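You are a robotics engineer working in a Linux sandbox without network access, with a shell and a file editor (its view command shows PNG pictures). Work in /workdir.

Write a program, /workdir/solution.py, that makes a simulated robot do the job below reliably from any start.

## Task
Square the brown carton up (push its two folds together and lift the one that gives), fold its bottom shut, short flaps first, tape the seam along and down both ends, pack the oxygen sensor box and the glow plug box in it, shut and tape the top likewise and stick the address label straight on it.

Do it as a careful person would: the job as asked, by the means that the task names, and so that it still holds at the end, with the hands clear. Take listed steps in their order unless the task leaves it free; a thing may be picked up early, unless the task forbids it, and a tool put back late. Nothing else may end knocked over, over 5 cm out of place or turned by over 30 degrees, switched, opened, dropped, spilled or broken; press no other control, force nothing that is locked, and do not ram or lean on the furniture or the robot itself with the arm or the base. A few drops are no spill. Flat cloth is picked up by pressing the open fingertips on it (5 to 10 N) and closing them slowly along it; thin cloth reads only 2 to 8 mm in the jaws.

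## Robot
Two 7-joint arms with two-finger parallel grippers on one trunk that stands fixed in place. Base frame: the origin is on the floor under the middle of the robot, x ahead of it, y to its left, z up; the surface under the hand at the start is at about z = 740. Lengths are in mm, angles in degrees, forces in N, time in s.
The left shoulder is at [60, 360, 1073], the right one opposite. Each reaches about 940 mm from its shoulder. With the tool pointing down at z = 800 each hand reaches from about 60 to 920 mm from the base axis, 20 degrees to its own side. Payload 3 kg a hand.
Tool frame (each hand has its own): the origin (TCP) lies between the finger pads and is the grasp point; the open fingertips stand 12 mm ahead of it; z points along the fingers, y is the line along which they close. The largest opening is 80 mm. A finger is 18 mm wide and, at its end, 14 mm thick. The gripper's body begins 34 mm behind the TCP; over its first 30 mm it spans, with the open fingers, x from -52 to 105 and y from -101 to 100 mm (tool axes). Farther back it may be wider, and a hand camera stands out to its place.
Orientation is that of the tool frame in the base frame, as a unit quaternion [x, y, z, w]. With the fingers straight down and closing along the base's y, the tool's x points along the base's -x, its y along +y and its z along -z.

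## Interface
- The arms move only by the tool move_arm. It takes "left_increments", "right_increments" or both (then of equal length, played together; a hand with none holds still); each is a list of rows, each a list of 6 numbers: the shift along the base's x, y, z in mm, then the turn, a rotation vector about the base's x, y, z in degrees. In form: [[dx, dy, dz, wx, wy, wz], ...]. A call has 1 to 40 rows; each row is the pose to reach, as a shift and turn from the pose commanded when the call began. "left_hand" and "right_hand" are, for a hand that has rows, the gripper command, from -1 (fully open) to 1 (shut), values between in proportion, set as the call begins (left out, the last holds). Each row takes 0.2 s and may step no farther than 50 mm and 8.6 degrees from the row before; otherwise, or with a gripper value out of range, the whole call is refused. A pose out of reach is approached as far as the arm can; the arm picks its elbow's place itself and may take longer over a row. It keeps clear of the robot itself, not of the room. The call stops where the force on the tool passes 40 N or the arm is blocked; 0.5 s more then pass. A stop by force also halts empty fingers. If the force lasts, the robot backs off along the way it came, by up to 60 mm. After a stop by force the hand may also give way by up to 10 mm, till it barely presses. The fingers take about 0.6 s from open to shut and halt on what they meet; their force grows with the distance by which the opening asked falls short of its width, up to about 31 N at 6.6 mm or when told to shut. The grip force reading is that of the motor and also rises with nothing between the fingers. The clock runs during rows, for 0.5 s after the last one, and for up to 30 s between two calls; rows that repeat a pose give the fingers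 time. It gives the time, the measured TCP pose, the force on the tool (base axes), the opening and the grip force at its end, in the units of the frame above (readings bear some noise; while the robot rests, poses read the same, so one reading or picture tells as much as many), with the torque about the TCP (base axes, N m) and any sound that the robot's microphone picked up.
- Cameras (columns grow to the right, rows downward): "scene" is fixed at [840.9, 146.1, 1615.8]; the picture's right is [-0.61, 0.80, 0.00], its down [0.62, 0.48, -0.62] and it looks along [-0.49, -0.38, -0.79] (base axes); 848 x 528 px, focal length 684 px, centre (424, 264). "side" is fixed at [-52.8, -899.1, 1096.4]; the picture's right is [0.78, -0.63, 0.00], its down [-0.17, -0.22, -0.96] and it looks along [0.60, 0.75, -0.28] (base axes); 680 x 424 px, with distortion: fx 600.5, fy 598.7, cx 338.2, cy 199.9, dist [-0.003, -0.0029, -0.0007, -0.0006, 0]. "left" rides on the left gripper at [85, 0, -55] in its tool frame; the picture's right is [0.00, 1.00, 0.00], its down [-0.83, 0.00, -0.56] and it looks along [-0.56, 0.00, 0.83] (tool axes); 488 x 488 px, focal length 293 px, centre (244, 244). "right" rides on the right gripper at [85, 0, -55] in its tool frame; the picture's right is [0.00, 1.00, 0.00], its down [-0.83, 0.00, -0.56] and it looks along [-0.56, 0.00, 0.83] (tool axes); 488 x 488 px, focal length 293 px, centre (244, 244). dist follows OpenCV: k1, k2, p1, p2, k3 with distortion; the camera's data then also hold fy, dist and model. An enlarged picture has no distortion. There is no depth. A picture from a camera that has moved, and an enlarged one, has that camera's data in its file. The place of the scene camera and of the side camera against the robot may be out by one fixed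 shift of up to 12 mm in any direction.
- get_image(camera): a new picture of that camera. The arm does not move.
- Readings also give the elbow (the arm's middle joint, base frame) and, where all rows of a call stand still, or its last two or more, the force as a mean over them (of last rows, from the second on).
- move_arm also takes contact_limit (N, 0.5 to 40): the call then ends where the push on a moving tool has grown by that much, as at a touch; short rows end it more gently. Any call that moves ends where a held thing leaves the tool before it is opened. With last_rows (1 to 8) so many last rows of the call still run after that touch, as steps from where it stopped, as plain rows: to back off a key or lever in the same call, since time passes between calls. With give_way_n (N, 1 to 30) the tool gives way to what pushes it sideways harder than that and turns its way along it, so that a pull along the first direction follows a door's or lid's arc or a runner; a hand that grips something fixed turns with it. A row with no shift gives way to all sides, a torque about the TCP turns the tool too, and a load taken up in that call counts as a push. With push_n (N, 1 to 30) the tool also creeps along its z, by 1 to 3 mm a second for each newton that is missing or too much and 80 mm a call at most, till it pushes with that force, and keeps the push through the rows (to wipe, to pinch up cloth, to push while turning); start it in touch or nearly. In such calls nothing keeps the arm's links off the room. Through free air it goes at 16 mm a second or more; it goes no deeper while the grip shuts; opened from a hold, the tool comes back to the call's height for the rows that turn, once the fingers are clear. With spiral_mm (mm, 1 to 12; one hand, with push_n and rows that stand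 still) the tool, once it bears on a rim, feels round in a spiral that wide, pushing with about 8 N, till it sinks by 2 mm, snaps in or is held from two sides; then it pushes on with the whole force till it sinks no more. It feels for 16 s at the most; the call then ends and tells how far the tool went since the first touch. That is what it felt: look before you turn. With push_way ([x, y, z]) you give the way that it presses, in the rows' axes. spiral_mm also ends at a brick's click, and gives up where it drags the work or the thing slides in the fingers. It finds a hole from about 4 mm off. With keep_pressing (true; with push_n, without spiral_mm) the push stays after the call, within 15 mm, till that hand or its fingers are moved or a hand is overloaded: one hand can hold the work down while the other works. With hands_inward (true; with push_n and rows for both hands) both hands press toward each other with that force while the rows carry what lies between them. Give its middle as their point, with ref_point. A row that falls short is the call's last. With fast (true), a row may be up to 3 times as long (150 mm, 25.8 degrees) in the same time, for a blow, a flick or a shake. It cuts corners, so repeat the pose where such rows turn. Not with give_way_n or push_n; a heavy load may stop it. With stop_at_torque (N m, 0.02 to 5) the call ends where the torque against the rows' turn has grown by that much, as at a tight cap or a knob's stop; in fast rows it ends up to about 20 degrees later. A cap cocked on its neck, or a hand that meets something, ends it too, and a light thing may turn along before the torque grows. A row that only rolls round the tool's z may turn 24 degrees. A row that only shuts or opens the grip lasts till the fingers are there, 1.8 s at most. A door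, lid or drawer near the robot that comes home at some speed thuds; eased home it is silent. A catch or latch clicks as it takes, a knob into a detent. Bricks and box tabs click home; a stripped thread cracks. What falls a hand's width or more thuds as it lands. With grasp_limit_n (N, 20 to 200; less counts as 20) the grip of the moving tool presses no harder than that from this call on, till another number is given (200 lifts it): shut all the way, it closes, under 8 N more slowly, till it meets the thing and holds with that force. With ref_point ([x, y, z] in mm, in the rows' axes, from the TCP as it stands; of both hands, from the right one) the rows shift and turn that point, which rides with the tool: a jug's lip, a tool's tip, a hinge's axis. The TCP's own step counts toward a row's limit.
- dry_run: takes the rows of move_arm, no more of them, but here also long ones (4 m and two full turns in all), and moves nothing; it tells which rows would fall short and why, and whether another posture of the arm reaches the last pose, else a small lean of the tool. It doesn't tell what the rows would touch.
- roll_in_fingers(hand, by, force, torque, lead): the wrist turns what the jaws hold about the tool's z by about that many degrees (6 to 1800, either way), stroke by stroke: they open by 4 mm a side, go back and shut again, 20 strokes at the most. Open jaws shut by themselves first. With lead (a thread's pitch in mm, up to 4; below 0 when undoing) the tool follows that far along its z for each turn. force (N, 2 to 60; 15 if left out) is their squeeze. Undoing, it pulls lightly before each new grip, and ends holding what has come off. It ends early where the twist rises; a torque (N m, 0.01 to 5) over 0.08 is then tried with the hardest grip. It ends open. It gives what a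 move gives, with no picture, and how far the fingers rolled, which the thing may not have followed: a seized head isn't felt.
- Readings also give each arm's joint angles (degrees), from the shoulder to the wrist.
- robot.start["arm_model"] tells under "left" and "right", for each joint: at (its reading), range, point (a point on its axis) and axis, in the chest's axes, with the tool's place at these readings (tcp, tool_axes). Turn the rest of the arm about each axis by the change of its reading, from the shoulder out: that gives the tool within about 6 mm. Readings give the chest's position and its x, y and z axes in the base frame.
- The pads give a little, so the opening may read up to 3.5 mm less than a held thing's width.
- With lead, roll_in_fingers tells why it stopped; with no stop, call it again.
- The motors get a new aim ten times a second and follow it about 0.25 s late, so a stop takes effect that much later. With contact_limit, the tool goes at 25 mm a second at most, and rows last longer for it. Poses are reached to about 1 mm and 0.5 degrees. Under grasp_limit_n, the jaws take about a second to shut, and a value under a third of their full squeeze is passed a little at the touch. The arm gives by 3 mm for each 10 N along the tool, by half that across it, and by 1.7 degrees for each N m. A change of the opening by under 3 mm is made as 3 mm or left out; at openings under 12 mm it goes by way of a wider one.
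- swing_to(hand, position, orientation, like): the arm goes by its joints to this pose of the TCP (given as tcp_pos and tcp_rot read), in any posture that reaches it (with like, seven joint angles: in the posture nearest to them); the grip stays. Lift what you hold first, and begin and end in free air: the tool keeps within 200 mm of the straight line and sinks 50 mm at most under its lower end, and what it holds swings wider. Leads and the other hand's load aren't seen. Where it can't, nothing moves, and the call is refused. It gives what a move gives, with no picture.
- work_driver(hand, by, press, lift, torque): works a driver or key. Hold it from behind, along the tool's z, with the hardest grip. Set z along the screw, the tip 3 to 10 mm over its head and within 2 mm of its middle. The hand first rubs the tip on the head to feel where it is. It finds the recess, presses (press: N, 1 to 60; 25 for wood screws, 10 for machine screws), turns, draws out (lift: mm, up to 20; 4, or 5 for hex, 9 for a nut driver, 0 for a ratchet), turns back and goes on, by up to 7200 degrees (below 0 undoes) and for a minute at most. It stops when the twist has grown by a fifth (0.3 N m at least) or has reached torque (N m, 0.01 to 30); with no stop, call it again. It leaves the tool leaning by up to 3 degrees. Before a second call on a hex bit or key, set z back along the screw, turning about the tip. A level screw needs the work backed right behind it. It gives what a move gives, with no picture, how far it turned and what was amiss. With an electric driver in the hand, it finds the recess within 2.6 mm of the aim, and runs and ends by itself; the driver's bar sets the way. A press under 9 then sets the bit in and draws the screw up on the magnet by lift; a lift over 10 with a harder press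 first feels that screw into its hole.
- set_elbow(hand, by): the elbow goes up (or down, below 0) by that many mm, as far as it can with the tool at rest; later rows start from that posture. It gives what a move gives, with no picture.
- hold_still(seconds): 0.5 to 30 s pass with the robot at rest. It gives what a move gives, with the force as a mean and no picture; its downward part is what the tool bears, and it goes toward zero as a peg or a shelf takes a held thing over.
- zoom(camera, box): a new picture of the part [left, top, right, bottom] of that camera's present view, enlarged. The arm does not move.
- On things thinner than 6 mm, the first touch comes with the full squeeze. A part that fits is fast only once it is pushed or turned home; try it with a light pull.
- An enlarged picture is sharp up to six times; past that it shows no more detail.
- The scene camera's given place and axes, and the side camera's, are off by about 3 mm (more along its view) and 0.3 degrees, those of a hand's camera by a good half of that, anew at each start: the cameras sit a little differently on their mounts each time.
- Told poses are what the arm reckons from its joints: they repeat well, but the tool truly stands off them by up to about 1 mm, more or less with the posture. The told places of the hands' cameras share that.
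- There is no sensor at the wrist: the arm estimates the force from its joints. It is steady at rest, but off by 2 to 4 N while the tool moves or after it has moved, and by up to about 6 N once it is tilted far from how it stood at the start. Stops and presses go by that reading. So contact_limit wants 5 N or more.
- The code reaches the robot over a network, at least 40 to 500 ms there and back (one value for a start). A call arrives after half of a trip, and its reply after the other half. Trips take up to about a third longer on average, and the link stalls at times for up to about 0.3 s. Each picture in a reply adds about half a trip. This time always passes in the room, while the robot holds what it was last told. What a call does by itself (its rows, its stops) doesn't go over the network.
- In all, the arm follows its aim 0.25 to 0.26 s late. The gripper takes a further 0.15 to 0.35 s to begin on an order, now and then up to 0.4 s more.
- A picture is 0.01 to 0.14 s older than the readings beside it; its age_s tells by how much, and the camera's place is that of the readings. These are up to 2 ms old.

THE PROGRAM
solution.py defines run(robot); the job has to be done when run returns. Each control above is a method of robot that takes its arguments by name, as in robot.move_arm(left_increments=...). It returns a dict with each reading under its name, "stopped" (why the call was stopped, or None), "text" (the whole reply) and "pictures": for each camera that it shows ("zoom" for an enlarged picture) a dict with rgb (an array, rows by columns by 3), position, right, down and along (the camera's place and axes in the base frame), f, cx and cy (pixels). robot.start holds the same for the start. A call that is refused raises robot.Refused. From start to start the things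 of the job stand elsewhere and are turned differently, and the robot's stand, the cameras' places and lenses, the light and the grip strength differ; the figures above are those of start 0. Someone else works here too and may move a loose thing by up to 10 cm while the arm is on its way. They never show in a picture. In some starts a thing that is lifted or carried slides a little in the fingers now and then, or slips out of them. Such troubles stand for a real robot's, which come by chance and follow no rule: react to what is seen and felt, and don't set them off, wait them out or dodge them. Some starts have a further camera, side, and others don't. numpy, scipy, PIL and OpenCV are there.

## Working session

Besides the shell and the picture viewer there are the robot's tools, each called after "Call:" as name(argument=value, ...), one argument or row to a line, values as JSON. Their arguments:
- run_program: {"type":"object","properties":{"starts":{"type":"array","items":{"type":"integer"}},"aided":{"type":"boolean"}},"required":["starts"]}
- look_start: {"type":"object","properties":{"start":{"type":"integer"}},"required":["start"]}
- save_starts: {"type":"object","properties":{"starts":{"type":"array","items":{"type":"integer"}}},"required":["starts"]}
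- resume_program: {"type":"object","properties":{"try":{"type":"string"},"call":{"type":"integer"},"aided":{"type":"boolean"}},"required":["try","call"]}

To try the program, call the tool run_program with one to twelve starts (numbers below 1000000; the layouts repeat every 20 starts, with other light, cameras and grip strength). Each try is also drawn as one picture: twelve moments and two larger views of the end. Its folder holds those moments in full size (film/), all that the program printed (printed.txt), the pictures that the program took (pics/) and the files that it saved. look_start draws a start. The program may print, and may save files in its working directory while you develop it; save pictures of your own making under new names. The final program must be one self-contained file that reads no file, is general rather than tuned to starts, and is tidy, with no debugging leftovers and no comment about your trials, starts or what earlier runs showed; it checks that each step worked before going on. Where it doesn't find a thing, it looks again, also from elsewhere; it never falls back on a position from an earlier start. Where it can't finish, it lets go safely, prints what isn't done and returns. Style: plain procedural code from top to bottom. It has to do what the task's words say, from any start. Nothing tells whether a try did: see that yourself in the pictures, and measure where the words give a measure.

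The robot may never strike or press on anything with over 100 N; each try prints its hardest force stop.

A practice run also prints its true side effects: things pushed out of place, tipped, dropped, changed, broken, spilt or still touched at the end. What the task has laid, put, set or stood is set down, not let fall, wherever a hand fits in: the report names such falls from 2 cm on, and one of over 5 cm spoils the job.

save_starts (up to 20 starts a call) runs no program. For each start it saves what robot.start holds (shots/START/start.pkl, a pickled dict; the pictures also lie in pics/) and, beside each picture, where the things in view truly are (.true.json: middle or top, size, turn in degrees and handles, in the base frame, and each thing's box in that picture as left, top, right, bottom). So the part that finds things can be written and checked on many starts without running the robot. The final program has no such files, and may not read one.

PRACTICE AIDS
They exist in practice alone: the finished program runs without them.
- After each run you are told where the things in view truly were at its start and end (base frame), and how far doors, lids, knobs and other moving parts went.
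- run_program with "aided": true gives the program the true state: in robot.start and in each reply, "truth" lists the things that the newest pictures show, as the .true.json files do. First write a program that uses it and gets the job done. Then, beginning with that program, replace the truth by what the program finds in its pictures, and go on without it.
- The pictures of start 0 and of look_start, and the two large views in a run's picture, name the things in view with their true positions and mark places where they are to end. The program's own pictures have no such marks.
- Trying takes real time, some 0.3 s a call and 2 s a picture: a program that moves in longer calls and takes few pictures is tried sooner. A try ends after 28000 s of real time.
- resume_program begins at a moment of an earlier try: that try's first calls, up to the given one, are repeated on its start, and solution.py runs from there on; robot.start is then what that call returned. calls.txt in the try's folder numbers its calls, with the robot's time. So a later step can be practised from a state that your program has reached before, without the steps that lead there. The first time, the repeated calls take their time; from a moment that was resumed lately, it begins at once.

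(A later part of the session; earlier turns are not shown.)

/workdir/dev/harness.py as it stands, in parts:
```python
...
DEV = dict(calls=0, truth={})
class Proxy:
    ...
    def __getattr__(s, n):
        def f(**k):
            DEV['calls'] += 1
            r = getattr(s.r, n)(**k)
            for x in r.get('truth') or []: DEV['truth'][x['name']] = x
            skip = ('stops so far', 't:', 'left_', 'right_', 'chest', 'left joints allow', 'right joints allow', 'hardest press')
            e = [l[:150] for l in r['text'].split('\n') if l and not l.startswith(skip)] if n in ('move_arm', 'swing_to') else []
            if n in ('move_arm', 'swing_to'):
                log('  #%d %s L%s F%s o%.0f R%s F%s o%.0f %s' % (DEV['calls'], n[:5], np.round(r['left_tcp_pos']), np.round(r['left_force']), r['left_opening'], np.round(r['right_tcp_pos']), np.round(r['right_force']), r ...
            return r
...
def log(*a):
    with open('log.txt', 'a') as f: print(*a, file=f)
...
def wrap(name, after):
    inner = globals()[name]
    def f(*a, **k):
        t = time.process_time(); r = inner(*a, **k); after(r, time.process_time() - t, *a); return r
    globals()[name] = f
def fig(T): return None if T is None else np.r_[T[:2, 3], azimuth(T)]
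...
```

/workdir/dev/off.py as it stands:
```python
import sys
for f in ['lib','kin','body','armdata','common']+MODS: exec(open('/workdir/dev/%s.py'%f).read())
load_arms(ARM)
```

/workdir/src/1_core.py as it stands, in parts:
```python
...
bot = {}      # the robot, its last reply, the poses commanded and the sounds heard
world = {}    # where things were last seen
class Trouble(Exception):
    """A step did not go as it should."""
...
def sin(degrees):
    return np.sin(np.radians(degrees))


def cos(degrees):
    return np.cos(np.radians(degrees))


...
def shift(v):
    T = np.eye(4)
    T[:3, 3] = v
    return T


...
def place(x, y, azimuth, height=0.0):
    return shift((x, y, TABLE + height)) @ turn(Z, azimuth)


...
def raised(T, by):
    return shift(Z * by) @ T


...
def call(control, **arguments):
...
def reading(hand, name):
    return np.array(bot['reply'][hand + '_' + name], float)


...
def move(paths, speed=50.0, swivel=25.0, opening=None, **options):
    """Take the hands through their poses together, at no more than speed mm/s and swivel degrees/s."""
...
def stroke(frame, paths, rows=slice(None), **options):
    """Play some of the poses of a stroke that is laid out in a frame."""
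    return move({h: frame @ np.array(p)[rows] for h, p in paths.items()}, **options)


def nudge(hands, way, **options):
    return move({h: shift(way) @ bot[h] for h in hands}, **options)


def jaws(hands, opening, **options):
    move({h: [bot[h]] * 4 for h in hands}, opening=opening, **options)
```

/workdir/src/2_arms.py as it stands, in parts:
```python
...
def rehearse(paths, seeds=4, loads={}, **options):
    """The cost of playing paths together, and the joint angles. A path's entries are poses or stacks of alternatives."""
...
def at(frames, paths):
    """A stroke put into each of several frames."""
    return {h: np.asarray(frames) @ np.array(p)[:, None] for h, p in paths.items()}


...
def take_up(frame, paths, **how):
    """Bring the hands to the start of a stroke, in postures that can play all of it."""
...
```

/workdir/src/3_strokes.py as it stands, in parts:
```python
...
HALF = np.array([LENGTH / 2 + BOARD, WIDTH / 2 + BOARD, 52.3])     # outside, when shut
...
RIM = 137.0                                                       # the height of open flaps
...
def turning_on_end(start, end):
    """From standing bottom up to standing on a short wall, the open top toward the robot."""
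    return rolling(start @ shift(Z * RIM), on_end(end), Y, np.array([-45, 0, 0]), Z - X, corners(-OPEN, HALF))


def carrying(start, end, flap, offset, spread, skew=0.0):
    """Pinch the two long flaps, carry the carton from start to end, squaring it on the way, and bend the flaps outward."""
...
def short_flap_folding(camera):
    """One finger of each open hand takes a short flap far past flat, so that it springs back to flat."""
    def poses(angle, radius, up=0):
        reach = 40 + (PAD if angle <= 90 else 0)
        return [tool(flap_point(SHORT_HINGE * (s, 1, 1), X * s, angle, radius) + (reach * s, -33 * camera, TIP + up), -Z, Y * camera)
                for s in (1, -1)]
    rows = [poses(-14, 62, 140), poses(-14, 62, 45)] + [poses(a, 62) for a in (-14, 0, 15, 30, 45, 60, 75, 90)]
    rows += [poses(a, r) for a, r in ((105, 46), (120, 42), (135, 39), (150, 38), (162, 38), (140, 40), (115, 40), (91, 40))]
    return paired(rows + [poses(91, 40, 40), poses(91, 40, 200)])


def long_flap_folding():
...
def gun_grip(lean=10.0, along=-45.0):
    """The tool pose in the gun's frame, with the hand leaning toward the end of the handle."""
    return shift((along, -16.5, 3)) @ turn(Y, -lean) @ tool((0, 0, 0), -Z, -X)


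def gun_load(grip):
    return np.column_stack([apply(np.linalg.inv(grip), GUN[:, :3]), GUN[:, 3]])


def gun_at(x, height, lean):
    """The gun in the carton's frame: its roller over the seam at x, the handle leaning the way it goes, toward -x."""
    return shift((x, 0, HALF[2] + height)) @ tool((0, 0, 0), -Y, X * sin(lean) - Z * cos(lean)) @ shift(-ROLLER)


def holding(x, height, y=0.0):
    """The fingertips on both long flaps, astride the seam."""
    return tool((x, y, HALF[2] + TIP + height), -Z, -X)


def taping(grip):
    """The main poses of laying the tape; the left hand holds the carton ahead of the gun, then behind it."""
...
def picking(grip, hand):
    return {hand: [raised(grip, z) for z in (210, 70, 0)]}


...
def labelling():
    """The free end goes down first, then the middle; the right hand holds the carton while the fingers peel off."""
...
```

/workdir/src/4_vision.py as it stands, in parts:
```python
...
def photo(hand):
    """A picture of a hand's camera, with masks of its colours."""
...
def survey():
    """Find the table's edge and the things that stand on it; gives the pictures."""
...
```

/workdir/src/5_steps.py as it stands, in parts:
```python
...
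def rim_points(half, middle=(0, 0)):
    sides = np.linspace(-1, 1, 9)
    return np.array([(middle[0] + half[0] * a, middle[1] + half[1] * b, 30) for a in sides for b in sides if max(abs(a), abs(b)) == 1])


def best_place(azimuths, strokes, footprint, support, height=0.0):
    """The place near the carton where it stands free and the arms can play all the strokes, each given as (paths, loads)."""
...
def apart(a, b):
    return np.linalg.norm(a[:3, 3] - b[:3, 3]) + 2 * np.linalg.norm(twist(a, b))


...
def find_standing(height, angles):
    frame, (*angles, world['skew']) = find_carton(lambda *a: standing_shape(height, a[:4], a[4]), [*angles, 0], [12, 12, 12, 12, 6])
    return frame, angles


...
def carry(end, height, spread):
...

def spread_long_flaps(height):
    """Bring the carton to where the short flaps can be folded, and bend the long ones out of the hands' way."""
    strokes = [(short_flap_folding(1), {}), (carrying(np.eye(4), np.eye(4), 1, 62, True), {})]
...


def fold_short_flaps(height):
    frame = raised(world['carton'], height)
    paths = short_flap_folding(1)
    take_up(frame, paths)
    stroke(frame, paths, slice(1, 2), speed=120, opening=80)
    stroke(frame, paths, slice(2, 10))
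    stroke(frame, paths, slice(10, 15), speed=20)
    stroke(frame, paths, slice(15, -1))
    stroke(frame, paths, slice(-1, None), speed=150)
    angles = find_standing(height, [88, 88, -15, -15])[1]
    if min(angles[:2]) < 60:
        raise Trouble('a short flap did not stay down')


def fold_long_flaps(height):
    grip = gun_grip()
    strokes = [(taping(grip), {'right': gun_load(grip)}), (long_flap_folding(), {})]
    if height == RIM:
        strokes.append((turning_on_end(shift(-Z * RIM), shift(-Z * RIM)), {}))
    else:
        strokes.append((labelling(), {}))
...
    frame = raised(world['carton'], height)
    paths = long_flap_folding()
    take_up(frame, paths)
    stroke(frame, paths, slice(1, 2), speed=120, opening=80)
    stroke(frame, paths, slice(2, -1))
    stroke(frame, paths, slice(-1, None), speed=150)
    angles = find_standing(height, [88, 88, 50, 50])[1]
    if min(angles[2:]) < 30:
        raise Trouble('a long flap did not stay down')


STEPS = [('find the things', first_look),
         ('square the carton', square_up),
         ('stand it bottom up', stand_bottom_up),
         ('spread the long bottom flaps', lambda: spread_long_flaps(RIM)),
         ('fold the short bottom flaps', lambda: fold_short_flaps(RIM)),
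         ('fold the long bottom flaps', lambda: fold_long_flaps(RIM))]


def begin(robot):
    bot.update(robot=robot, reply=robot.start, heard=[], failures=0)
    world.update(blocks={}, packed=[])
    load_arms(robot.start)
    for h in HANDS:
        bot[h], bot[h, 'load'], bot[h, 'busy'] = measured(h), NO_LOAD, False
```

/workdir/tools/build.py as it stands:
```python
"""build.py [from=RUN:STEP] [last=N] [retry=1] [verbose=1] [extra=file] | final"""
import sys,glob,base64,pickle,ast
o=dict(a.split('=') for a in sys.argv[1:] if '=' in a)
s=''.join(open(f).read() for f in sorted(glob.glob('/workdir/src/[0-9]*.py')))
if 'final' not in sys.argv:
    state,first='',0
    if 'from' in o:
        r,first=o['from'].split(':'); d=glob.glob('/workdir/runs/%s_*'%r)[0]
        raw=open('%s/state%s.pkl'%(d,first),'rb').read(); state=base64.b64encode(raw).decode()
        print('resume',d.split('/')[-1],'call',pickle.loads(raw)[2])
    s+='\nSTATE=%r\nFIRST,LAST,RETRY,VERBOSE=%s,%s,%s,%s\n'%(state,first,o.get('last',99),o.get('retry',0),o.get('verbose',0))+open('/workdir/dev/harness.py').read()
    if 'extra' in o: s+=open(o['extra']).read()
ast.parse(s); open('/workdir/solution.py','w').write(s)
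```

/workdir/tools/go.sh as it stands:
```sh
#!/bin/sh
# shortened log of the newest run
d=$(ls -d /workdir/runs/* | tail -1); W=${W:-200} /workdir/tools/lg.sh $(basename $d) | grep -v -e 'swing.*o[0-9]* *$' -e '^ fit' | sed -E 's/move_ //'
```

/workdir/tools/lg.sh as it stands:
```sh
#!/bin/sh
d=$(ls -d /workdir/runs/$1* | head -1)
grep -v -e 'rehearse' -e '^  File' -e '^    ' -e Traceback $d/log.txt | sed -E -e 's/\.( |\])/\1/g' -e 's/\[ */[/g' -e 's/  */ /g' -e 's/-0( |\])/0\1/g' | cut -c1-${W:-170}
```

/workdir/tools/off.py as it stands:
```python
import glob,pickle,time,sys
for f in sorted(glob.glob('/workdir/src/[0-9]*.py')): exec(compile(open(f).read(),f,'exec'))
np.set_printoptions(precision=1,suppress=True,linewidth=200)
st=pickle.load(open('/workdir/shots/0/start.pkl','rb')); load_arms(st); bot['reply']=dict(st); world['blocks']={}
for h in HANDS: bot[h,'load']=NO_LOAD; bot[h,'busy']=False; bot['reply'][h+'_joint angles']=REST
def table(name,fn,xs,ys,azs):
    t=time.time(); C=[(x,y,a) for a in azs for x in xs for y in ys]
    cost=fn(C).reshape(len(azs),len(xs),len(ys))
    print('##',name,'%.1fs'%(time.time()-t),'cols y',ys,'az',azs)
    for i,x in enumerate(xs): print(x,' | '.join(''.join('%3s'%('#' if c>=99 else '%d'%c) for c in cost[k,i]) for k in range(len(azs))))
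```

```bash
cd /workdir
cat runs/037*/printed.txt | cut -c1-170 | tail -22; echo; tail -32 runs/039*/solution.py | cut -c1-220; cat runs/039*/printed.txt | cut -c1-170 | tail -22; ls -d runs/04*
```

```text
held Fr [ 0.7  2.7 -0.3] T [-0.45, -0.34, 0.37] o 22.0 Fl [ 0.7  1.9 11.8] [561.0, -73.0, 1010.0] 90 []     [355.0, -185.0, 876.0] -130.0 90 bbf=90 bw=90 fbf=90 ftf=0 lbf
s-138 Fr [2.5 2.8 0. ] T [-0.41, -0.22, 0.57] o 22.0 Fl [ 0.7  1.6 11.9] [557.0, -78.0, 1010.0] 90 []     [355.0, -185.0, 876.0] -130.0 90 bbf=90 bw=90 fbf=90 ftf=0 lbf=9
s-135 Fr [ 2.8  3.4 -0.1] T [-0.4, -0.23, 0.58] o 22.0 Fl [ 0.8  1.7 11.8] [556.0, -80.0, 1010.0] 90 []     [355.0, -185.0, 876.0] -130.0 90 bbf=90 bw=90 fbf=90 ftf=0 lbf
s-132 Fr [3.6 4.9 0.2] T [0.0, -0.4, 0.54] o 22.0 Fl [ 0.6  1.  11.5] [555.0, -81.0, 1010.0] 90 []     [355.0, -185.0, 876.0] -130.0 90 bbf=90 bw=90 fbf=90 ftf=0 lbf=90 l
s-129 Fr [4.  5.9 0.2] T [0.18, -0.74, 0.49] o 22.0 Fl [ 0.4  0.3 11.7] [554.0, -83.0, 1011.0] 90 ['heard: rip']     [355.0, -185.0, 877.0] -130.0 90 bbf=90 bw=90 fbf=90 
up1 Fr [3.  5.1 0.2] T [0.21, -1.01, 0.1] o 22.0 Fl [-0.2 -1.1 11.4] [554.0, -83.0, 1036.0] 90 ['heard: rip']     [354.0, -185.0, 877.0] -130.0 90 bbf=90 fbf=90 ftf=1 lbf
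up2 Fr [2.5 3.5 1.3] T [0.14, -0.78, 0.01] o 22.0 Fl [ 0.1  2.2 12.2] [553.0, -83.0, 1061.0] 90 ['heard: rip']     [355.0, -185.0, 876.0] -130.0 90 bbf=90 fbf=90 ftf=1 lb
over Fr [1.4 3.9 1.6] T [-0.03, -0.62, 0.1] o 22.0 Fl [ 0.1  2.2 12. ] [549.0, -88.0, 1067.0] 90 []     [355.0, -185.0, 876.0] -130.0 90 bbf=90 fbf=90 ftf=1 lbf=90 ltf=0 
top1 Fr [6.4 8.7 9.5] T [0.84, -1.08, 0.18] o 25.5 Fl [ 0.   0.8 11.6] [522.0, -118.0, 1082.0] 90 []     [354.0, -185.0, 876.0] -130.0 90 bbf=90 fbf=90 ftf=1 lbf=90 ltf=0
top2 Fr [ 2.5  1.8 15.5] T [0.24, -0.62, 0.26] o 29.3 Fl [-0.3  0.3 11.3] [486.0, -164.0, 1091.0] 86 []     [354.0, -186.0, 876.0] -130.0 90 bbf=90 fbf=90 ftf=1 lbf=91 lt
['brown carton', 'oxygen sensor box', 'brown carton inside', 'glow plug box', 'address label', 'brown carton right bottom flap', 'brown carton right wall', 'red tape gun'

def gun_pose(roller, a, phi, G):
    """Tool pose for the roller's middle at a point; a = roll axis (away from hand), phi = lean of handle toward travel."""
    trav=np.cross(Z,a)
    u=-Z*np.cos(np.radians(phi))-trav*np.sin(np.radians(phi))
    w=-a; v=np.cross(w,u)
    Rg=np.column_stack([u,v,w])
    pg,Rt=G
    return roller+Rg@(pg-V(141.5,-50.5,0)),Rg@Rt
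def grasp(beta,u=-55,w=0):
    return (V(u,-16.5,w),rot(Y,-beta)@frame(-Z,-X))
GUN_BALLS=np.array([(u,-16.5,0,16) for u in range(-140,-20,25)]+[(36+26*np.cos(a),9+26*np.sin(a),0,33) for a in np.arange(6)*np.pi/3]+[(105,-35,-10,24),(141.5,-50.5,14,13),(141.5,-50.5,-14,13)],float)
def gun_balls(pose,G):
    Rg=pose[1]@G[1].T
    return pose[0]+(GUN_BALLS[:,:3]-G[0])@Rg.T,GUN_BALLS[:,3]
def tape_path(c,az,top,G,keys):
    a=rot(Z,az)@X; t=np.cross(Z,a); o=V(c[0],c[1],top)
    return [gun_pose(o+t*s+Z*h,a,phi,G) for s,h,phi in keys]
def info(tag):
    g=truth('red tape gun') or {}; t=rot(Z,230)@X; F=force('right'); L=force('left')
    print(tag,'Fr t%.1f z%.1f'%(F@t,F[2]),'o',S['last']['right_opening'],'Fl t%.1f z%.1f'%(L@t,L[2]),g.get('handles'),g.get('foot_top_z'),extra(S['last']),end=''); 
    tr=truth(); print([tr[n]['now'] for n in ('brown carton front bottom flap','brown carton back bottom flap') if n in tr],truth('brown carton')['centre'])
def main(robot):
    c=V(421,-241,876); G=grasp(25,-60,3)
    T=lambda *keys: tape_path(c,140,929,G,keys)
    t=rot(Z,230)@X
    if S['last']['right_opening']<10: return
    for k in ((-129,0,-10),(-129,6,-10),(-127,11,-10),(-122,15,-10),(-118,15,-10),(-118,13,-10),(-118,11,-10),(-105,11,-8),(-90,11,-6),(-75,10,-4),(-60,9,-2),(-45,9,0),(-30,9,0)):
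        ok(go('right',*T(k),step=4)); info(str(k))
    snap('side','top',at=c+V(0,0,50),size=330)
    for dz in (6,6,8,10):
        ok(shift('left',(0,0,dz),step=4)); info('left up')
    snap('side','top',at=c+V(0,0,50),size=330)
(-129, 0, -10) Fr t-5.9 z0.9 o 22.0 Fl t0.6 z11.6 [[551.0, -86.0, 1156.0]] [900.0, 1222.0] ['heard: rip'][90.3, 90.3] [354.0, -185.0, 877.0]
(-129, 6, -10) Fr t-2.8 z0.8 o 22.0 Fl t-1.4 z12.1 [[551.0, -86.0, 1161.0]] [903.0, 1228.0] ['heard: rip'][90.3, 90.3] [354.0, -185.0, 876.0]
(-127, 11, -10) Fr t-0.2 z-0.6 o 22.0 Fl t-1.3 z12.2 [[549.0, -87.0, 1165.0]] [907.0, 1232.0] [][90.3, 90.3] [354.0, -185.0, 876.0]
(-122, 15, -10) Fr t-1.3 z-0.6 o 22.0 Fl t-1.1 z11.9 [[546.0, -91.0, 1169.0]] [911.0, 1237.0] [][90.3, 90.3] [355.0, -185.0, 876.0]
(-118, 15, -10) Fr t-1.3 z-0.6 o 22.0 Fl t-1.3 z11.9 [[544.0, -94.0, 1169.0]] [911.0, 1237.0] [][90.3, 90.3] [355.0, -185.0, 876.0]
(-118, 13, -10) Fr t-1.2 z-0.3 o 22.0 Fl t-1.2 z12.3 [[544.0, -94.0, 1167.0]] [909.0, 1235.0] [][90.3, 90.3] [355.0, -185.0, 876.0]
(-118, 11, -10) Fr t-1.3 z0.0 o 22.0 Fl t-1.0 z11.8 [[543.0, -94.0, 1165.0]] [907.0, 1233.0] [][90.3, 90.3] [355.0, -185.0, 876.0]
(-105, 11, -8) Fr t-0.9 z-0.3 o 22.0 Fl t-1.7 z11.8 [[530.0, -110.0, 1167.0]] [911.0, 1234.0] [][90.3, 90.3] [355.0, -185.0, 876.0]
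(-90, 11, -6) Fr t-2.5 z-0.4 o 22.0 Fl t-1.2 z11.7 [[516.0, -127.0, 1169.0]] [914.0, 1235.0] [][90.3, 90.3] [355.0, -185.0, 876.0]
(-75, 10, -4) Fr t-1.8 z3.4 o 22.0 Fl t-1.4 z12.1 [[501.0, -145.0, 1171.0]] [918.0, 1235.0] ['heard: snap, rip'][90.3, 90.3] [355.0, -185.0, 876.0]
(-60, 9, -2) Fr t-1.2 z5.4 o 22.0 Fl t-1.0 z11.5 [[485.0, -162.0, 1173.0]] [921.0, 1236.0] ['heard: rip'][90.3, 90.3] [355.0, -185.0, 876.0]
(-45, 9, 0) Fr t-2.6 z7.0 o 22.0 Fl t-1.3 z12.0 [[471.0, -181.0, 1174.0]] [925.0, 1236.0] ['heard: rip'][90.3, 90.3] [355.0, -185.0, 876.0]
(-30, 9, 0) Fr t-1.2 z7.9 o 22.0 Fl t-1.1 z11.6 [[461.0, -192.0, 1174.0]] [925.0, 1236.0] [][90.3, 90.3] [355.0, -185.0, 876.0]
left up Fr t-0.9 z8.0 o 22.0 Fl t0.3 z2.9 [[461.0, -192.0, 1174.0]] [925.0, 1236.0] [][90.3, 90.3] [354.0, -185.0, 876.0]
left up Fr t-0.8 z8.0 o 22.0 Fl t-0.7 z0.2 [[461.0, -192.0, 1174.0]] [925.0, 1236.0] [][90.3, 90.3] [354.0, -184.0, 876.0]
left up Fr t-0.8 z7.9 o 22.0 Fl t-0.1 z-0.4 [[461.0, -192.0, 1174.0]] [925.0, 1236.0] [][90.3, 90.3] [354.0, -184.0, 876.0]
left up Fr t-0.8 z7.8 o 22.0 Fl t-0.8 z0.3 [[462.0, -192.0, 1174.0]] [925.0, 1236.0] [][90.3, 90.3] [354.0, -184.0, 876.0]
runs/040_start4
runs/041_start4
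runs/042_start4
runs/043_start1
runs/044_start12
runs/045_start12
runs/046_start12
runs/047_start5
runs/048_start10
runs/048_start14
runs/048_start17
runs/048_start2
runs/048_start27
runs/048_start9
runs/049_start5
```

```bash
cd /workdir && for r in 040 041 042; do echo == $r; sed -n '/^def main/,$p' runs/$r*/solution.py | cut -c1-260 | head -24; cat runs/$r*/printed.txt | sed -E 's/\[\[[^]]*\]\]//; s/\[[0-9. ,]*\] (\[.heard|\[\])/\1/' | cut -c1-110 | tail -32; done
```

```text
== 040
def main(robot):
    c=V(421,-241,876); G=grasp(25,-60,3)
    T=lambda *keys: tape_path(c,140,929,G,keys)
    t=rot(Z,230)@X; a=rot(Z,140)@X
    H=lambda s,l,z:(V(c[0],c[1],z+12)+t*s+a*l,frame(-Z,-t))
    if S['last']['right_opening']<10: return
    ok(go('right',*T((-30,18,0)),step=4)); info('gun up'); wait(3); info('waited')
    ok(go('right',*T((-30,9,0)),step=4)); info('gun down')
    ok(go('left',H(95,120,955),H(40,220,960),H(-80,220,960)))
    for k in ((0,9,8),(30,9,16),(60,9,26),(90,9,36),(115,9,45)):
        ok(go('right',*T(k),step=8,turn=3)); info(str(k))
    ok(go('left',H(-80,0,950),H(-80,0,922),step=20)); info('hold')
    for k in [(123.5+8*np.sin(x)-2*np.sin(x),9*np.cos(x),45+5*np.sin(x)) for x in np.linspace(0,np.pi/2,4)]+[(129.5,-20,50),(129.5,-40,50),(129.5,-55,50)]:
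        ok(go('right',*T(k),step=4,turn=3)); info(str(np.round(k)))
    snap('side','end',at=c+V(0,0,50),size=330)
    for s in (140,150,160,170,180,190):
        ok(go('right',*T((s,-55,50)),step=4,turn=3)); info('off %d'%s)
        if 'snap' in S['last']['text']: break
    snap('side','off',at=c+V(0,0,50),size=330); snap('left','off')
== 041
def main(robot):
    c=V(421,-241,876); G=grasp(25,-60,3)
    T=lambda *keys: tape_path(c,140,929,G,keys)
    t=rot(Z,230)@X; a=rot(Z,140)@X
    H=lambda s,l,z:(V(c[0],c[1],z+12)+t*s+a*l,frame(-Z,-t))
    if S['last']['right_opening']<10: return
    for k in [(-129,-10,-10),(-129,0,-10)]+[(-122-7*np.cos(x),9.5*np.sin(x),-10) for x in np.linspace(0,np.pi/2,5)[1:]]+[(-110,9.3,-8),(-90,9,-6),(-60,9,-3),(-30,9,0)]:
        ok(go('right',*T(k),step=4)); info(str(np.round(k)))
    for dz in (8,22): ok(shift('left',(0,0,dz),step=4)); info('left up')
    ok(go('right',*T((-30,18,0)),step=4)); info('gun up'); wait(3); info('waited')
    ok(go('right',*T((-30,9,0)),step=4)); info('gun down')
    ok(go('left',H(95,120,955),H(40,220,960),H(-80,220,960)))
    for k in ((0,9,8),(30,9,16),(60,9,26),(90,9,36),(115,9,45)):
        ok(go('right',*T(k),step=8,turn=3)); info(str(k))
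    ok(go('left',H(-80,0,950),H(-80,0,922),step=20)); info('hold')
    for k in [(123.5+8*np.sin(x)-2*np.sin(x),9*np.cos(x),45+5*np.sin(x)) for x in np.linspace(0,np.pi/2,4)]+[(129.5,-20,50),(129.5,-40,50),(129.5,-55,50)]:
        ok(go('right',*T(k),step=4,turn=3)); info(str(np.round(k)))
    snap('side','end',at=c+V(0,0,50),size=330)
    for s in (140,150,160,170,180,190):
        ok(go('right',*T((s,-55,50)),step=4,turn=3)); info('off %d'%s)
        if 'snap' in S['last']['text']: break
    snap('side','off',at=c+V(0,0,50),size=330); snap('left','off')
[-128.    4.  -10.] Fr t-3.4 z3.3 o 22.0 Fl t-1.4 z11.9 ['heard: rip'][90.3, 90.3] [354.0, -185.0, 876.0]
[-127.    7.  -10.] Fr t-3.5 z0.1 o 22.0 Fl t-1.2 z11.9 [][90.3, 90.3] [354.0, -185.0, 876.0]
[-125.    9.  -10.] Fr t-2.7 z1.6 o 22.0 Fl t-1.1 z11.7 [][90.3, 90.3] [354.0, -185.0, 876.0]
[-122.   10.  -10.] Fr t-1.5 z1.0 o 22.0 Fl t-1.2 z11.5 [][90.3, 90.3] [354.0, -185.0, 876.0]
[-110.    9.   -8.] Fr t-3.0 z3.7 o 22.0 Fl t-1.3 z11.7 [][90.3, 90.3] [354.0, -185.0, 876.0]
[-90   9  -6] Fr t-2.2 z5.5 o 22.0 Fl t-0.6 z11.7 ['heard: rip'][90.3, 90.3] [355.0, -185.0, 876.0]
[-60   9  -3] Fr t-1.8 z5.0 o 22.0 Fl t-1.4 z11.9 ['heard: rip, rip'][90.3, 90.3] [354.0, -185.0, 876.0]
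[-30   9   0] Fr t-1.5 z7.1 o 22.0 Fl t-1.1 z11.7 ['heard: rip'][90.3, 90.3] [354.0, -185.0, 876.0]
left up Fr t-1.3 z7.1 o 22.0 Fl t-0.2 z-0.4 [][90.3, 90.3] [354.0, -185.0, 876.0]
left up Fr t-1.2 z6.9 o 22.0 Fl t-0.9 z-1.3 [][90.3, 90.3] [354.0, -185.0, 876.0]
gun up Fr t0.0 z-1.8 o 22.0 Fl t-0.8 z-1.3 [][90.3, 90.3] [354.0, -185.0, 876.0]
waited Fr t-0.3 z-1.2 o 22.0 Fl t-0.8 z-1.1 [][90.3, 90.3] [354.0, -185.0, 876.0]
gun down Fr t-0.8 z6.0 o 22.0 Fl t-0.9 z-1.2 [][90.3, 90.3] [354.0, -185.0, 876.0]
(0, 9, 8) Fr t-4.4 z10.3 o 22.0 Fl t0.4 z-0.2 ['heard: rip, rip'][90.3, 90.3] [354.0, -185.0, 876.0]
(30, 9, 16) Fr t-3.2 z8.3 o 22.0 Fl t0.3 z-0.4 ['heard: rip'][90.3, 90.3] [354.0, -185.0, 876.0]
(60, 9, 26) Fr t-1.8 z10.5 o 22.0 Fl t0.5 z-0.3 ['heard: rip, rip'][90.3, 90.3] [354.0, -185.0, 876.0]
(90, 9, 36) Fr t-3.3 z6.8 o 22.0 Fl t0.5 z-0.6 ['heard: rip'][90.3, 90.3] [354.0, -185.0, 876.0]
(115, 9, 45) Fr t-5.4 z8.0 o 22.0 Fl t0.3 z-0.6 ['heard: rip'][90.3, 90.3] [354.0, -185.0, 877.0]
hold Fr t-4.1 z7.3 o 22.0 Fl t-3.3 z24.0 [][90.3, 90.3] [356.0, -186.0, 876.0]
[124.   9.  45.] Fr t-3.2 z-0.1 o 22.0 Fl t-3.1 z24.5 [][90.3, 90.3] [356.0, -186.0, 876.0]
[126.   8.  48.] Fr t-2.1 z-0.2 o 22.0 Fl t-3.4 z23.9 [][90.3, 90.3] [356.0, -186.0, 876.0]
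[129.   5.  49.] Fr t-2.4 z-0.8 o 22.0 Fl t-3.3 z24.2 [][90.3, 90.3] [356.0, -186.0, 876.0]
[130.   0.  50.] Fr t-1.8 z1.6 o 22.0 Fl t-3.1 z24.2 [][90.3, 90.3] [356.0, -186.0, 876.0]
[130. -20.  50.] Fr t0.8 z1.4 o 22.0 Fl t-3.0 z24.3 [][90.3, 90.3] [356.0, -186.0, 876.0]
[130. -40.  50.] Fr t0.2 z2.3 o 22.0 Fl t-2.9 z24.2 [][90.3, 90.3] [356.0, -186.0, 876.0]
[130. -55.  50.] Fr t0.1 z2.3 o 22.0 Fl t-2.8 z23.5 [][90.3, 90.3] [356.0, -186.0, 876.0]
off 140 Fr t-3.5 z1.1 o 22.0 Fl t-2.7 z23.7 [][90.3, 90.3] [356.0, -186.0, 876.0]
off 150 Fr t-2.2 z-0.1 o 22.0 Fl t-2.6 z23.6 [][90.3, 90.3] [356.0, -186.0, 876.0]
off 160 Fr t-2.0 z-0.5 o 22.0 Fl t-3.2 z24.0 [][90.3, 90.3] [356.0, -186.0, 876.0]
off 170 Fr t-2.4 z0.7 o 22.0 Fl t-3.1 z24.2 [][90.3, 90.3] [356.0, -186.0, 876.0]
off 180 Fr t-3.5 z1.0 o 22.0 Fl t-3.1 z24.0 [][90.3, 90.3] [356.0, -186.0, 876.0]
off 190 Fr t-3.3 z-0.2 o 22.0 Fl t-2.8 z24.5 [][90.3, 90.3] [356.0, -186.0, 876.0]
== 042
def main(robot):
    c=V(421,-241,876); G=grasp(25,-60,3)
    T=lambda *keys: tape_path(c,140,929,G,keys)
    t=rot(Z,230)@X; a=rot(Z,140)@X
    if S['last']['right_opening']<10: return
    ok(go('right',*T((115,8,62)),step=4,turn=3)); info('lean')
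    for k in [(120+6*np.sin(x),8*np.cos(x),62) for x in np.linspace(0,np.pi/2,4)]+[(126,-12,62),(126,-25,62),(126,-40,62),(126,-55,62)]:
        ok(go('right',*T(k),step=4,turn=3)); info(str(np.round(k)))
    snap('side','end',at=c+V(0,0,50),size=330)
    for k in ((128,-57,50),(130,-59,40),(133,-62,30),(140,-70,30),(150,-80,30),(170,-85,30),(200,-85,30)):
        ok(go('right',*T(k),step=4,turn=3)); info('off %s'%(k,))
        if 'snap' in S['last']['text']: break
    ok(go('right',*T((220,-40,30),(260,100,30)),step=15)); info('away')
    snap('side','off',at=c+V(0,0,50),size=330); snap('scene','off',at=c+V(0,0,50),size=330); snap('right','off')
```

```bash
cd /workdir && python3 - <<'E'
p='src/3_strokes.py'; s=open(p).read()
s=s.replace("(150, 38), (162, 38), (140, 40)","(150, 38), (177, 38), (140, 40)")
open(p,'w').write(s)
p='src/1_core.py'; s=open(p).read()
s=s.replace('''def nudge(''','''def feel_way(frame, paths, rows, limit=12, **options):
    """Play poses where nothing should be in the way."""
    if stroke(frame, paths, rows, contact_limit=limit, **options):
        raise Trouble('a hand met something in its way')


def nudge(''')
open(p,'w').write(s)
p='src/5_steps.py'; s=open(p).read()
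a=s.index('def spread_long_flaps'); b=s.index('STEPS = ')
s=s[:a]+'''def fold_short_flaps(height):
    """Bring the carton to where the short flaps can be folded, bend the long ones out of the hands' way, and fold."""
    paths = short_flap_folding(1)
    strokes = [(paths, {}), (carrying(np.eye(4), np.eye(4), 1, 62, True), {})]
    carry(best_place(np.arange(60, 121, 10), strokes, rim_points(HALF), rim_points(HALF), height), height, True)
    frame = raised(find_standing(height, [0, 0, -15, -15])[0], height)
    take_up(frame, paths)
    stroke(frame, paths, slice(1, 2), speed=120, opening=80)
    stroke(frame, paths, slice(2, 10))
    stroke(frame, paths, slice(10, 15), speed=20)
    if bot['failures']:
        call('hold_still', seconds=3 * bot['failures'])
    stroke(frame, paths, slice(15, -1), speed=30)
    stroke(frame, paths, slice(-1, None), speed=150)
    if min(find_standing(height, [90, 90, -15, -15])[1][:2]) < 55:
        raise Trouble('a short flap did not stay down')


def fold_long_flaps(height):
    grip = gun_grip()
    strokes = [(taping(grip), {'right': gun_load(grip)}), (long_flap_folding(), {})]
    if height == RIM:
        strokes.append((turning_on_end(shift(-Z * RIM), shift(-Z * RIM)), {}))
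    else:
        strokes.append((labelling(), {}))
    carry(best_place(np.arange(-10, 51, 5), strokes, rim_points(HALF), rim_points(HALF), height), height, False)
    frame = raised(find_standing(height, [90, 90, -8, -8])[0], height)
    paths = long_flap_folding()
    take_up(frame, paths)
    stroke(frame, paths, slice(1, 2), speed=120, opening=80)
    feel_way(frame, paths, slice(2, 9), 18)
    stroke(frame, paths, slice(9, -1), speed=30)
    stroke(frame, paths, slice(-1, None), speed=150)
    if min(find_standing(height, [90, 90, 50, 50])[1][2:]) < 35:
        raise Trouble('a long flap did not stay down')


def come_over(name, finder, hand, grip):
    """Bring the open hand over a thing, and lower as long as its camera shows the thing where it was."""
    for _ in range(4):
        paths = picking(grip(world[name]), hand)
        take_up(np.eye(4), paths, ignore=(name,))
        jaws([hand], 80)
        for row in range(2):
            stroke(np.eye(4), paths, slice(row, row + 1), speed=120)
            expected, found = world[name], finder([photo(hand)])
            if found is None:
                stroke(np.eye(4), paths, slice(1), speed=120)
                survey()
                break
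            moved = apart(grip(found), grip(expected)) > 20
            if moved or row == 0:
                world[name] = found
            if moved:
                stroke(np.eye(4), paths, slice(1), speed=120)
                break
            paths = picking(grip(world[name]), hand)
        else:
            return paths
    raise Trouble('could not get over the ' + name)


def take_gun():
    grip = gun_grip()
    paths = come_over('tape gun', find_gun, 'right', lambda pose: pose @ grip)
    world.setdefault('home', world['tape gun'])
    feel_way(np.eye(4), paths, slice(2, 3))
    jaws(['right'], 0, grasp_limit_n=200)
    jaws(['right'], 0)
    if not 18 < reading('right', 'opening') < 25:
        raise Trouble('the handle is not between the fingers')
    bot['right', 'load'], bot['right', 'busy'] = gun_load(grip), True
    del world['blocks']['tape gun']
    stroke(np.eye(4), paths, slice(1, None, -1), speed=100)


def tape_seam(height):
    frame, grip = raised(world['carton'], height), gun_grip()

    def gun(*keys, **options):
        bot['heard'].clear()
        move({'right': [frame @ gun_at(*key) @ grip for key in keys]}, **options)
        return bot['heard'].count('rip')

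    def hold(*keys, **options):
        move({'left': [frame @ holding(*key) for key in keys]}, **options)
    take_up(frame, taping(grip), loads={'right': gun_load(grip)})
    hold((-95, 25), opening=80)
    hold((-95, -3), opening=14, speed=30)
    gun((155, 20, 0), (150, -50, -10), speed=80)
    gun((129, -50, -10), speed=15)
    gun((129, 0, -10), speed=20)
    gun(*[(122 + 7 * cos(a), 9.5 * sin(a), -10) for a in (22, 45, 68, 90)], (110, 8.5, -8), speed=15)
    gun((30, 8, 0), speed=30)
    hold((-95, 30), (-95, 30, 130), (-20, 30, 220), speed=120)
    gun((-115, 8, 55), speed=30, swivel=15)
    hold((80, 30, 220), (80, 25), speed=120)
    hold((80, -3), speed=25)


'''+s[b:]
a=s.index('STEPS = '); b=s.index('def begin')
s=s[:a]+'''STEPS = [('find the things', first_look),
         ('square the carton', square_up),
         ('stand it bottom up', stand_bottom_up),
         ('fold the short bottom flaps', lambda: fold_short_flaps(RIM)),
         ('fold the long bottom flaps', lambda: fold_long_flaps(RIM)),
         ('take the tape gun', take_gun),
         ('tape the bottom', lambda: tape_seam(RIM))]


'''+s[b:]
open(p,'w').write(s)
p='dev/harness.py'; s=open(p).read()
s+='''wrap('find_gun', lambda r, t, *a: log(' gun', fig(r), DEV['truth'].get('red tape gun', {}).get('centre'), DEV['truth'].get('red tape gun', {}).get('yaw')))
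'''
s=s.replace("np.round(r['right_force']), r['right_opening'], e or '')","np.round(r['right_force']), r['right_opening'], e or ''), np.round(r['right_wrist_torque'], 1) if bot['right', 'busy'] else ''")
open(p,'w').write(s)
E
python3 tools/build.py from=060:3 verbose=1
```

```text
resume 060_start5 call 77
```

Call:
resume_program(
  try="060_start5",
  call=77,
  aided=true,
)

```text
start 5: the program ran to its end; ended at 203 s after 9 calls; force stops 0; side effects: none; picture: runs/063_start5/film.png
truly, at the start (base frame, mm): brown carton middle [447.0, -182.0, 742.0], turned -97.0 degrees; oxygen sensor box middle [285.0, 34.0, 760.0], turned 179.0 degrees; brown carton inside top [402.0, -176.0, 828.0], turned -97.0 degrees; glow plug box middle [319.0, 108.0, 757.0], turned -166.0 degrees; address label middle [485.0, 40.0, 815.0], turned -90.0 degrees; label feeder middle [511.0, 40.0, 777.0], turned -90.0 degrees; brown carton back top flap middle [519.0, -362.0, 752.0], turned to 0.0 degrees (shut 90.0, open 0.0); brown carton back wall middle [425.0, -350.0, 752.0], turned to 178.0 degrees (shut 90.0, open 0.0); brown carton right top flap middle [510.0, -396.0, 745.0], turned to -0.0 degrees (shut 90.0, open 0.0); brown carton right wall middle [421.0, -385.0, 745.0], turned to 2.0 degrees (shut 90.0, open 0.0); brown carton back bottom flap middle [332.0, -338.0, 752.0], turned to 0.0 degrees (shut 90.0, open 0.0); leaflet middle [769.0, -300.0, 873.0], turned -90.0 degrees; brown carton front top flap middle [540.0, -193.0, 742.0], turned to 0.0 degrees (shut 90.0, open 0.0); brown carton right bottom flap middle [332.0, -374.0, 745.0], turned to -0.0 degrees (shut 90.0, open 0.0); brown carton left top flap middle [540.0, -158.0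, 749.0], turned to 0.0 degrees (shut 90.0, open 0.0); brown carton left wall middle [451.0, -147.0, 749.0], turned to 2.0 degrees (shut 90.0, open 0.0)
truly, at the end (base frame, mm): brown carton middle [334.0, -293.0, 876.0], turned -97.0 degrees; oxygen sensor box middle [285.0, 34.0, 760.0], turned 179.0 degrees; brown carton inside top [420.0, -304.0, 921.0], turned -97.0 degrees; glow plug box middle [319.0, 108.0, 757.0], turned -166.0 degrees; address label middle [485.0, 40.0, 815.0], turned -90.0 degrees; brown carton front bottom flap middle [334.0, -293.0, 970.0], turned to 0.0 degrees (shut 90.0, open 0.0); brown carton left bottom flap middle [435.0, -184.0, 966.0], turned to 0.2 degrees (shut 90.0, open 0.0); brown carton back bottom flap middle [506.0, -316.0, 970.0], turned to 0.0 degrees (shut 90.0, open 0.0); brown carton right bottom flap middle [404.0, -425.0, 966.0], turned to -0.0 degrees (shut 90.0, open 0.0); brown carton left wall middle [435.0, -184.0, 876.0], turned to 89.5 degrees (shut 90.0, open 0.0); brown carton back wall middle [506.0, -316.0, 876.0], turned to 90.5 degrees (shut 90.0, open 0.0); brown carton right wall middle [405.0, -425.0, 876.0], turned to 89.5 degrees (shut 90.0, open 0.0); brown carton front top flap middle [334.0, -293.0, 783.0], turned to 0.6 degrees (shut 90.0, open 0.0); brown carton left top flap middle [435.0, -184.0, 787.0], turned to 0.0 degrees (shut 90.0, open 0.0); brown carton back top flap middle [506.0, -316.0, 783.0], turned to -0.0 degrees (shut 90.0, open 0.0); brown carton right top flap middle [404.0, -425.0, 787.0], turned to -0.0 degrees (shut 90.0, open 0.0)
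truly, parts that move: brown carton back top flap turns from 90 (shut) to 0 (open) degrees: 0 at the start, 0 to 0 on the way, -0 at the end; brown carton back wall turns from 90 (shut) to 0 (open) degrees: 178 at the start, 90.5 to 178 on the way, 90.5 at the end; brown carton right top flap turns from 90 (shut) to 0 (open) degrees: -0 at the start, -0 to -0 on the way, -0 at the end; brown carton right wall turns from 90 (shut) to 0 (open) degrees: 2 at the start, 2 to 89.5 on the way, 89.5 at the end; brown carton back bottom flap turns from 90 (shut) to 0 (open) degrees: 0 at the start, 0 to 0 on the way, 0 at the end; brown carton front top flap turns from 90 (shut) to 0 (open) degrees: 0 at the start, 0 to 0.6 on the way, 0.6 at the end; brown carton right bottom flap turns from 90 (shut) to 0 (open) degrees: -0 at the start, -0 to -0 on the way, -0 at the end; brown carton left top flap turns from 90 (shut) to 0 (open) degrees: 0 at the start, 0 to 0 on the way, 0 at the end
FAILED 3 fold the short bottom flaps Trouble('no way for the arm: it found no way there; nothing moved')
```

```bash
cd /workdir && tools/go.sh | tail -n +18
```

```text
(no output)
```

```bash
cd /workdir && tools/go.sh; grep rehearse runs/063*/log.txt; cat runs/063*/calls.txt | tail -10
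```

```text
STEP 3 fold the short bottom flaps call 77 t 176.6
 place [520 -205 60] 12s
 #78 swing L[571 -43 1305] F[-1 -3 -1] o80 R[497 -380 1121] F[1 0 1] o80 | [334 -293 876] -97.0 t90 lw=90
FAILED 3 fold the short bottom flaps Trouble('no way for the arm: it found no way there; nothing moved')
<run_path>.Trouble: no way for the arm: it found no way there; nothing moved

  rehearse n700 best 0.3
  rehearse n558 best 4.9
  rehearse n4 best 61.2
  rehearse n1 best 20.7
73 173.4 s swing_to
74 174.2 s move_arm
75 176.1 s move_arm
76 176.2 s get_image
77 176.6 s get_image
78 192.3 s swing_to
79 195.9 s swing_to
80 196.8 s swing_to
81 199.3 s swing_to
82 202.6 s swing_to
```

```bash
cd /workdir && cat > out/o20.py <<'E'
exec(open('/workdir/tools/off.py').read())
for off in (62,95):
  for H in (RIM,HALF[2]):
    table('carry %d H%d'%(off,H),lambda C:rehearse(at([place(*c,H) for c in C],carrying(np.eye(4),np.eye(4),1,off,True)))[0],(380,440,500,560,620,680),(-330,-260,-190,-120),(0,20,45,60,80,100,120))
E
python3 out/o20.py
```

```text
## carry 62 H137 0.8s cols y (-330, -260, -190, -120) az (0, 20, 45, 60, 80, 100, 120)
380   7  8  7  3 |   1  2  1  0 |  11  1  0  0 |  53 15  5  0 |   # 90 46 15 |   #  #  # 91 |   #  #  #  #
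440   0  0  0  0 |   0  0  0  0 |  12  3  0  0 |  54 21  8  1 |   #  # 57 29 |   #  #  #  # |   #  #  #  #
500   #  0  0  0 |   0  0  0  0 |  13  3  0  0 |  58 27  8  0 |   #  # 63 28 |   #  #  #  # |   #  #  #  #
560   #  #  0  0 |   #  0  0  0 |   9  1  0  0 |  49 16  6  0 |   #  # 61 24 |   #  #  #  # |   #  #  #  #
620   #  #  #  0 |   #  #  0  0 |   #  0  0  0 |   # 15  5  0 |   # 89 62 28 |   #  #  #  # |   #  #  #  #
680   #  #  #  # |   #  #  #  0 |   #  #  0  0 |   #  #  4  0 |   #  #  #  # |   #  #  #  # |   #  #  #  #
## carry 62 H52 0.6s cols y (-330, -260, -190, -120) az (0, 20, 45, 60, 80, 100, 120)
380   #  #  #  # |   8 32  8  3 |   3  1  0  0 |  17  4  1  0 |  81 23 16  5 |   #  # 72 33 |   #  #  #  #
440   3  3  3  1 |   0  0  0  0 |   4  1  0  0 |  19  7  2  0 |  60 32 22  9 |  82 76 62 40 |   # 94  #  #
500   0  0  0  0 |   0  0  0  0 |   4  0  0  0 |  23  8  1  0 |  61 39 27 10 |  94 81 70 54 |   # 82  # 94
560   #  0  0  0 |   #  0  0  0 |   2  0  0  0 |  22  7  1  0 |  78 43 32 12 |   # 87 97 76 |   # 73  #  #
620   #  #  0  0 |   #  0  0  0 |   #  0  0  0 |  19  7  1  0 |   # 61 40 17 |   # 95  #  # |   #  #  #  #
680   #  #  #  # |   #  #  0  0 |   # 47  0  0 |   #  9  2  0 |   # 80 57  # |   #  #  #  # |   #  #  #  #
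## carry 95 H137 0.6s cols y (-330, -260, -190, -120) az (0, 20, 45, 60, 80, 100, 120)
380   #  #  #  8 |   5  8  6  2 |  12  2  0  0 |  54 16  5  0 |   # 94 47 16 |   #  #  # 92 |   #  #  #  #
440   #  3  2  0 |   0  0  0  0 |  12  3  0  0 |  55 22  8  1 |   #  # 57 29 |  81 87  #  # |   # 94  #  #
500   #  0  0  0 |  21  0  0  0 |  13  3  0  0 |  58 27  8  0 |   #  # 63 28 |   #  #  #  # |   # 82  #  #
560   #  #  0  0 |   #  0  0  0 |   9  1  0  0 |  49 16  6  0 |   #  # 61 24 |   #  #  #  # |   #  #  #  #
620   #  #  # 24 |   #  #  0  0 |   #  0  0  0 |   # 16  5  0 |   # 89 62 29 |   #  #  #  # |   #  #  #  #
680   #  #  #  # |   #  #  #  # |   #  #  0  0 |   #  #  5  0 |   #  #  #  # |   #  #  #  # |   #  #  #  #
## carry 95 H52 0.6s cols y (-330, -260, -190, -120) az (0, 20, 45, 60, 80, 100, 120)
380   #  #  #  # |   #  #  # 77 |   4  4  4  1 |  18  5  1  0 |  57 24 16  5 |  94  # 71 31 |   #  #  #  #
440  39  # 43  5 |   1  3  2  0 |   4  1  0  0 |  19  7  2  0 |  39 32 22  9 |  44 56 48 40 |   # 94  #  #
500   #  0  0  0 |   0  0  0  0 |   4  0  0  0 |  23  9  2  0 |  55 39 27 10 |  34 41 66 54 |   # 82  # 93
560   #  #  0  0 |   #  0  0  0 |   2  0  0  0 |  22  7  1  0 |  77 43 33 12 |   # 52 98 76 |   # 50 74 79
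620   #  #  #  0 |   #  #  0  0 |   #  0  0  0 |  19  8  1  0 |   # 61 40 17 |   # 89  #  # |   #  # 80  #
680   #  #  #  # |   #  #  #  0 |   #  #  0  0 |   # 10  2  0 |   # 80 58  # |   #  #  #  # |   #  #  #  #
```

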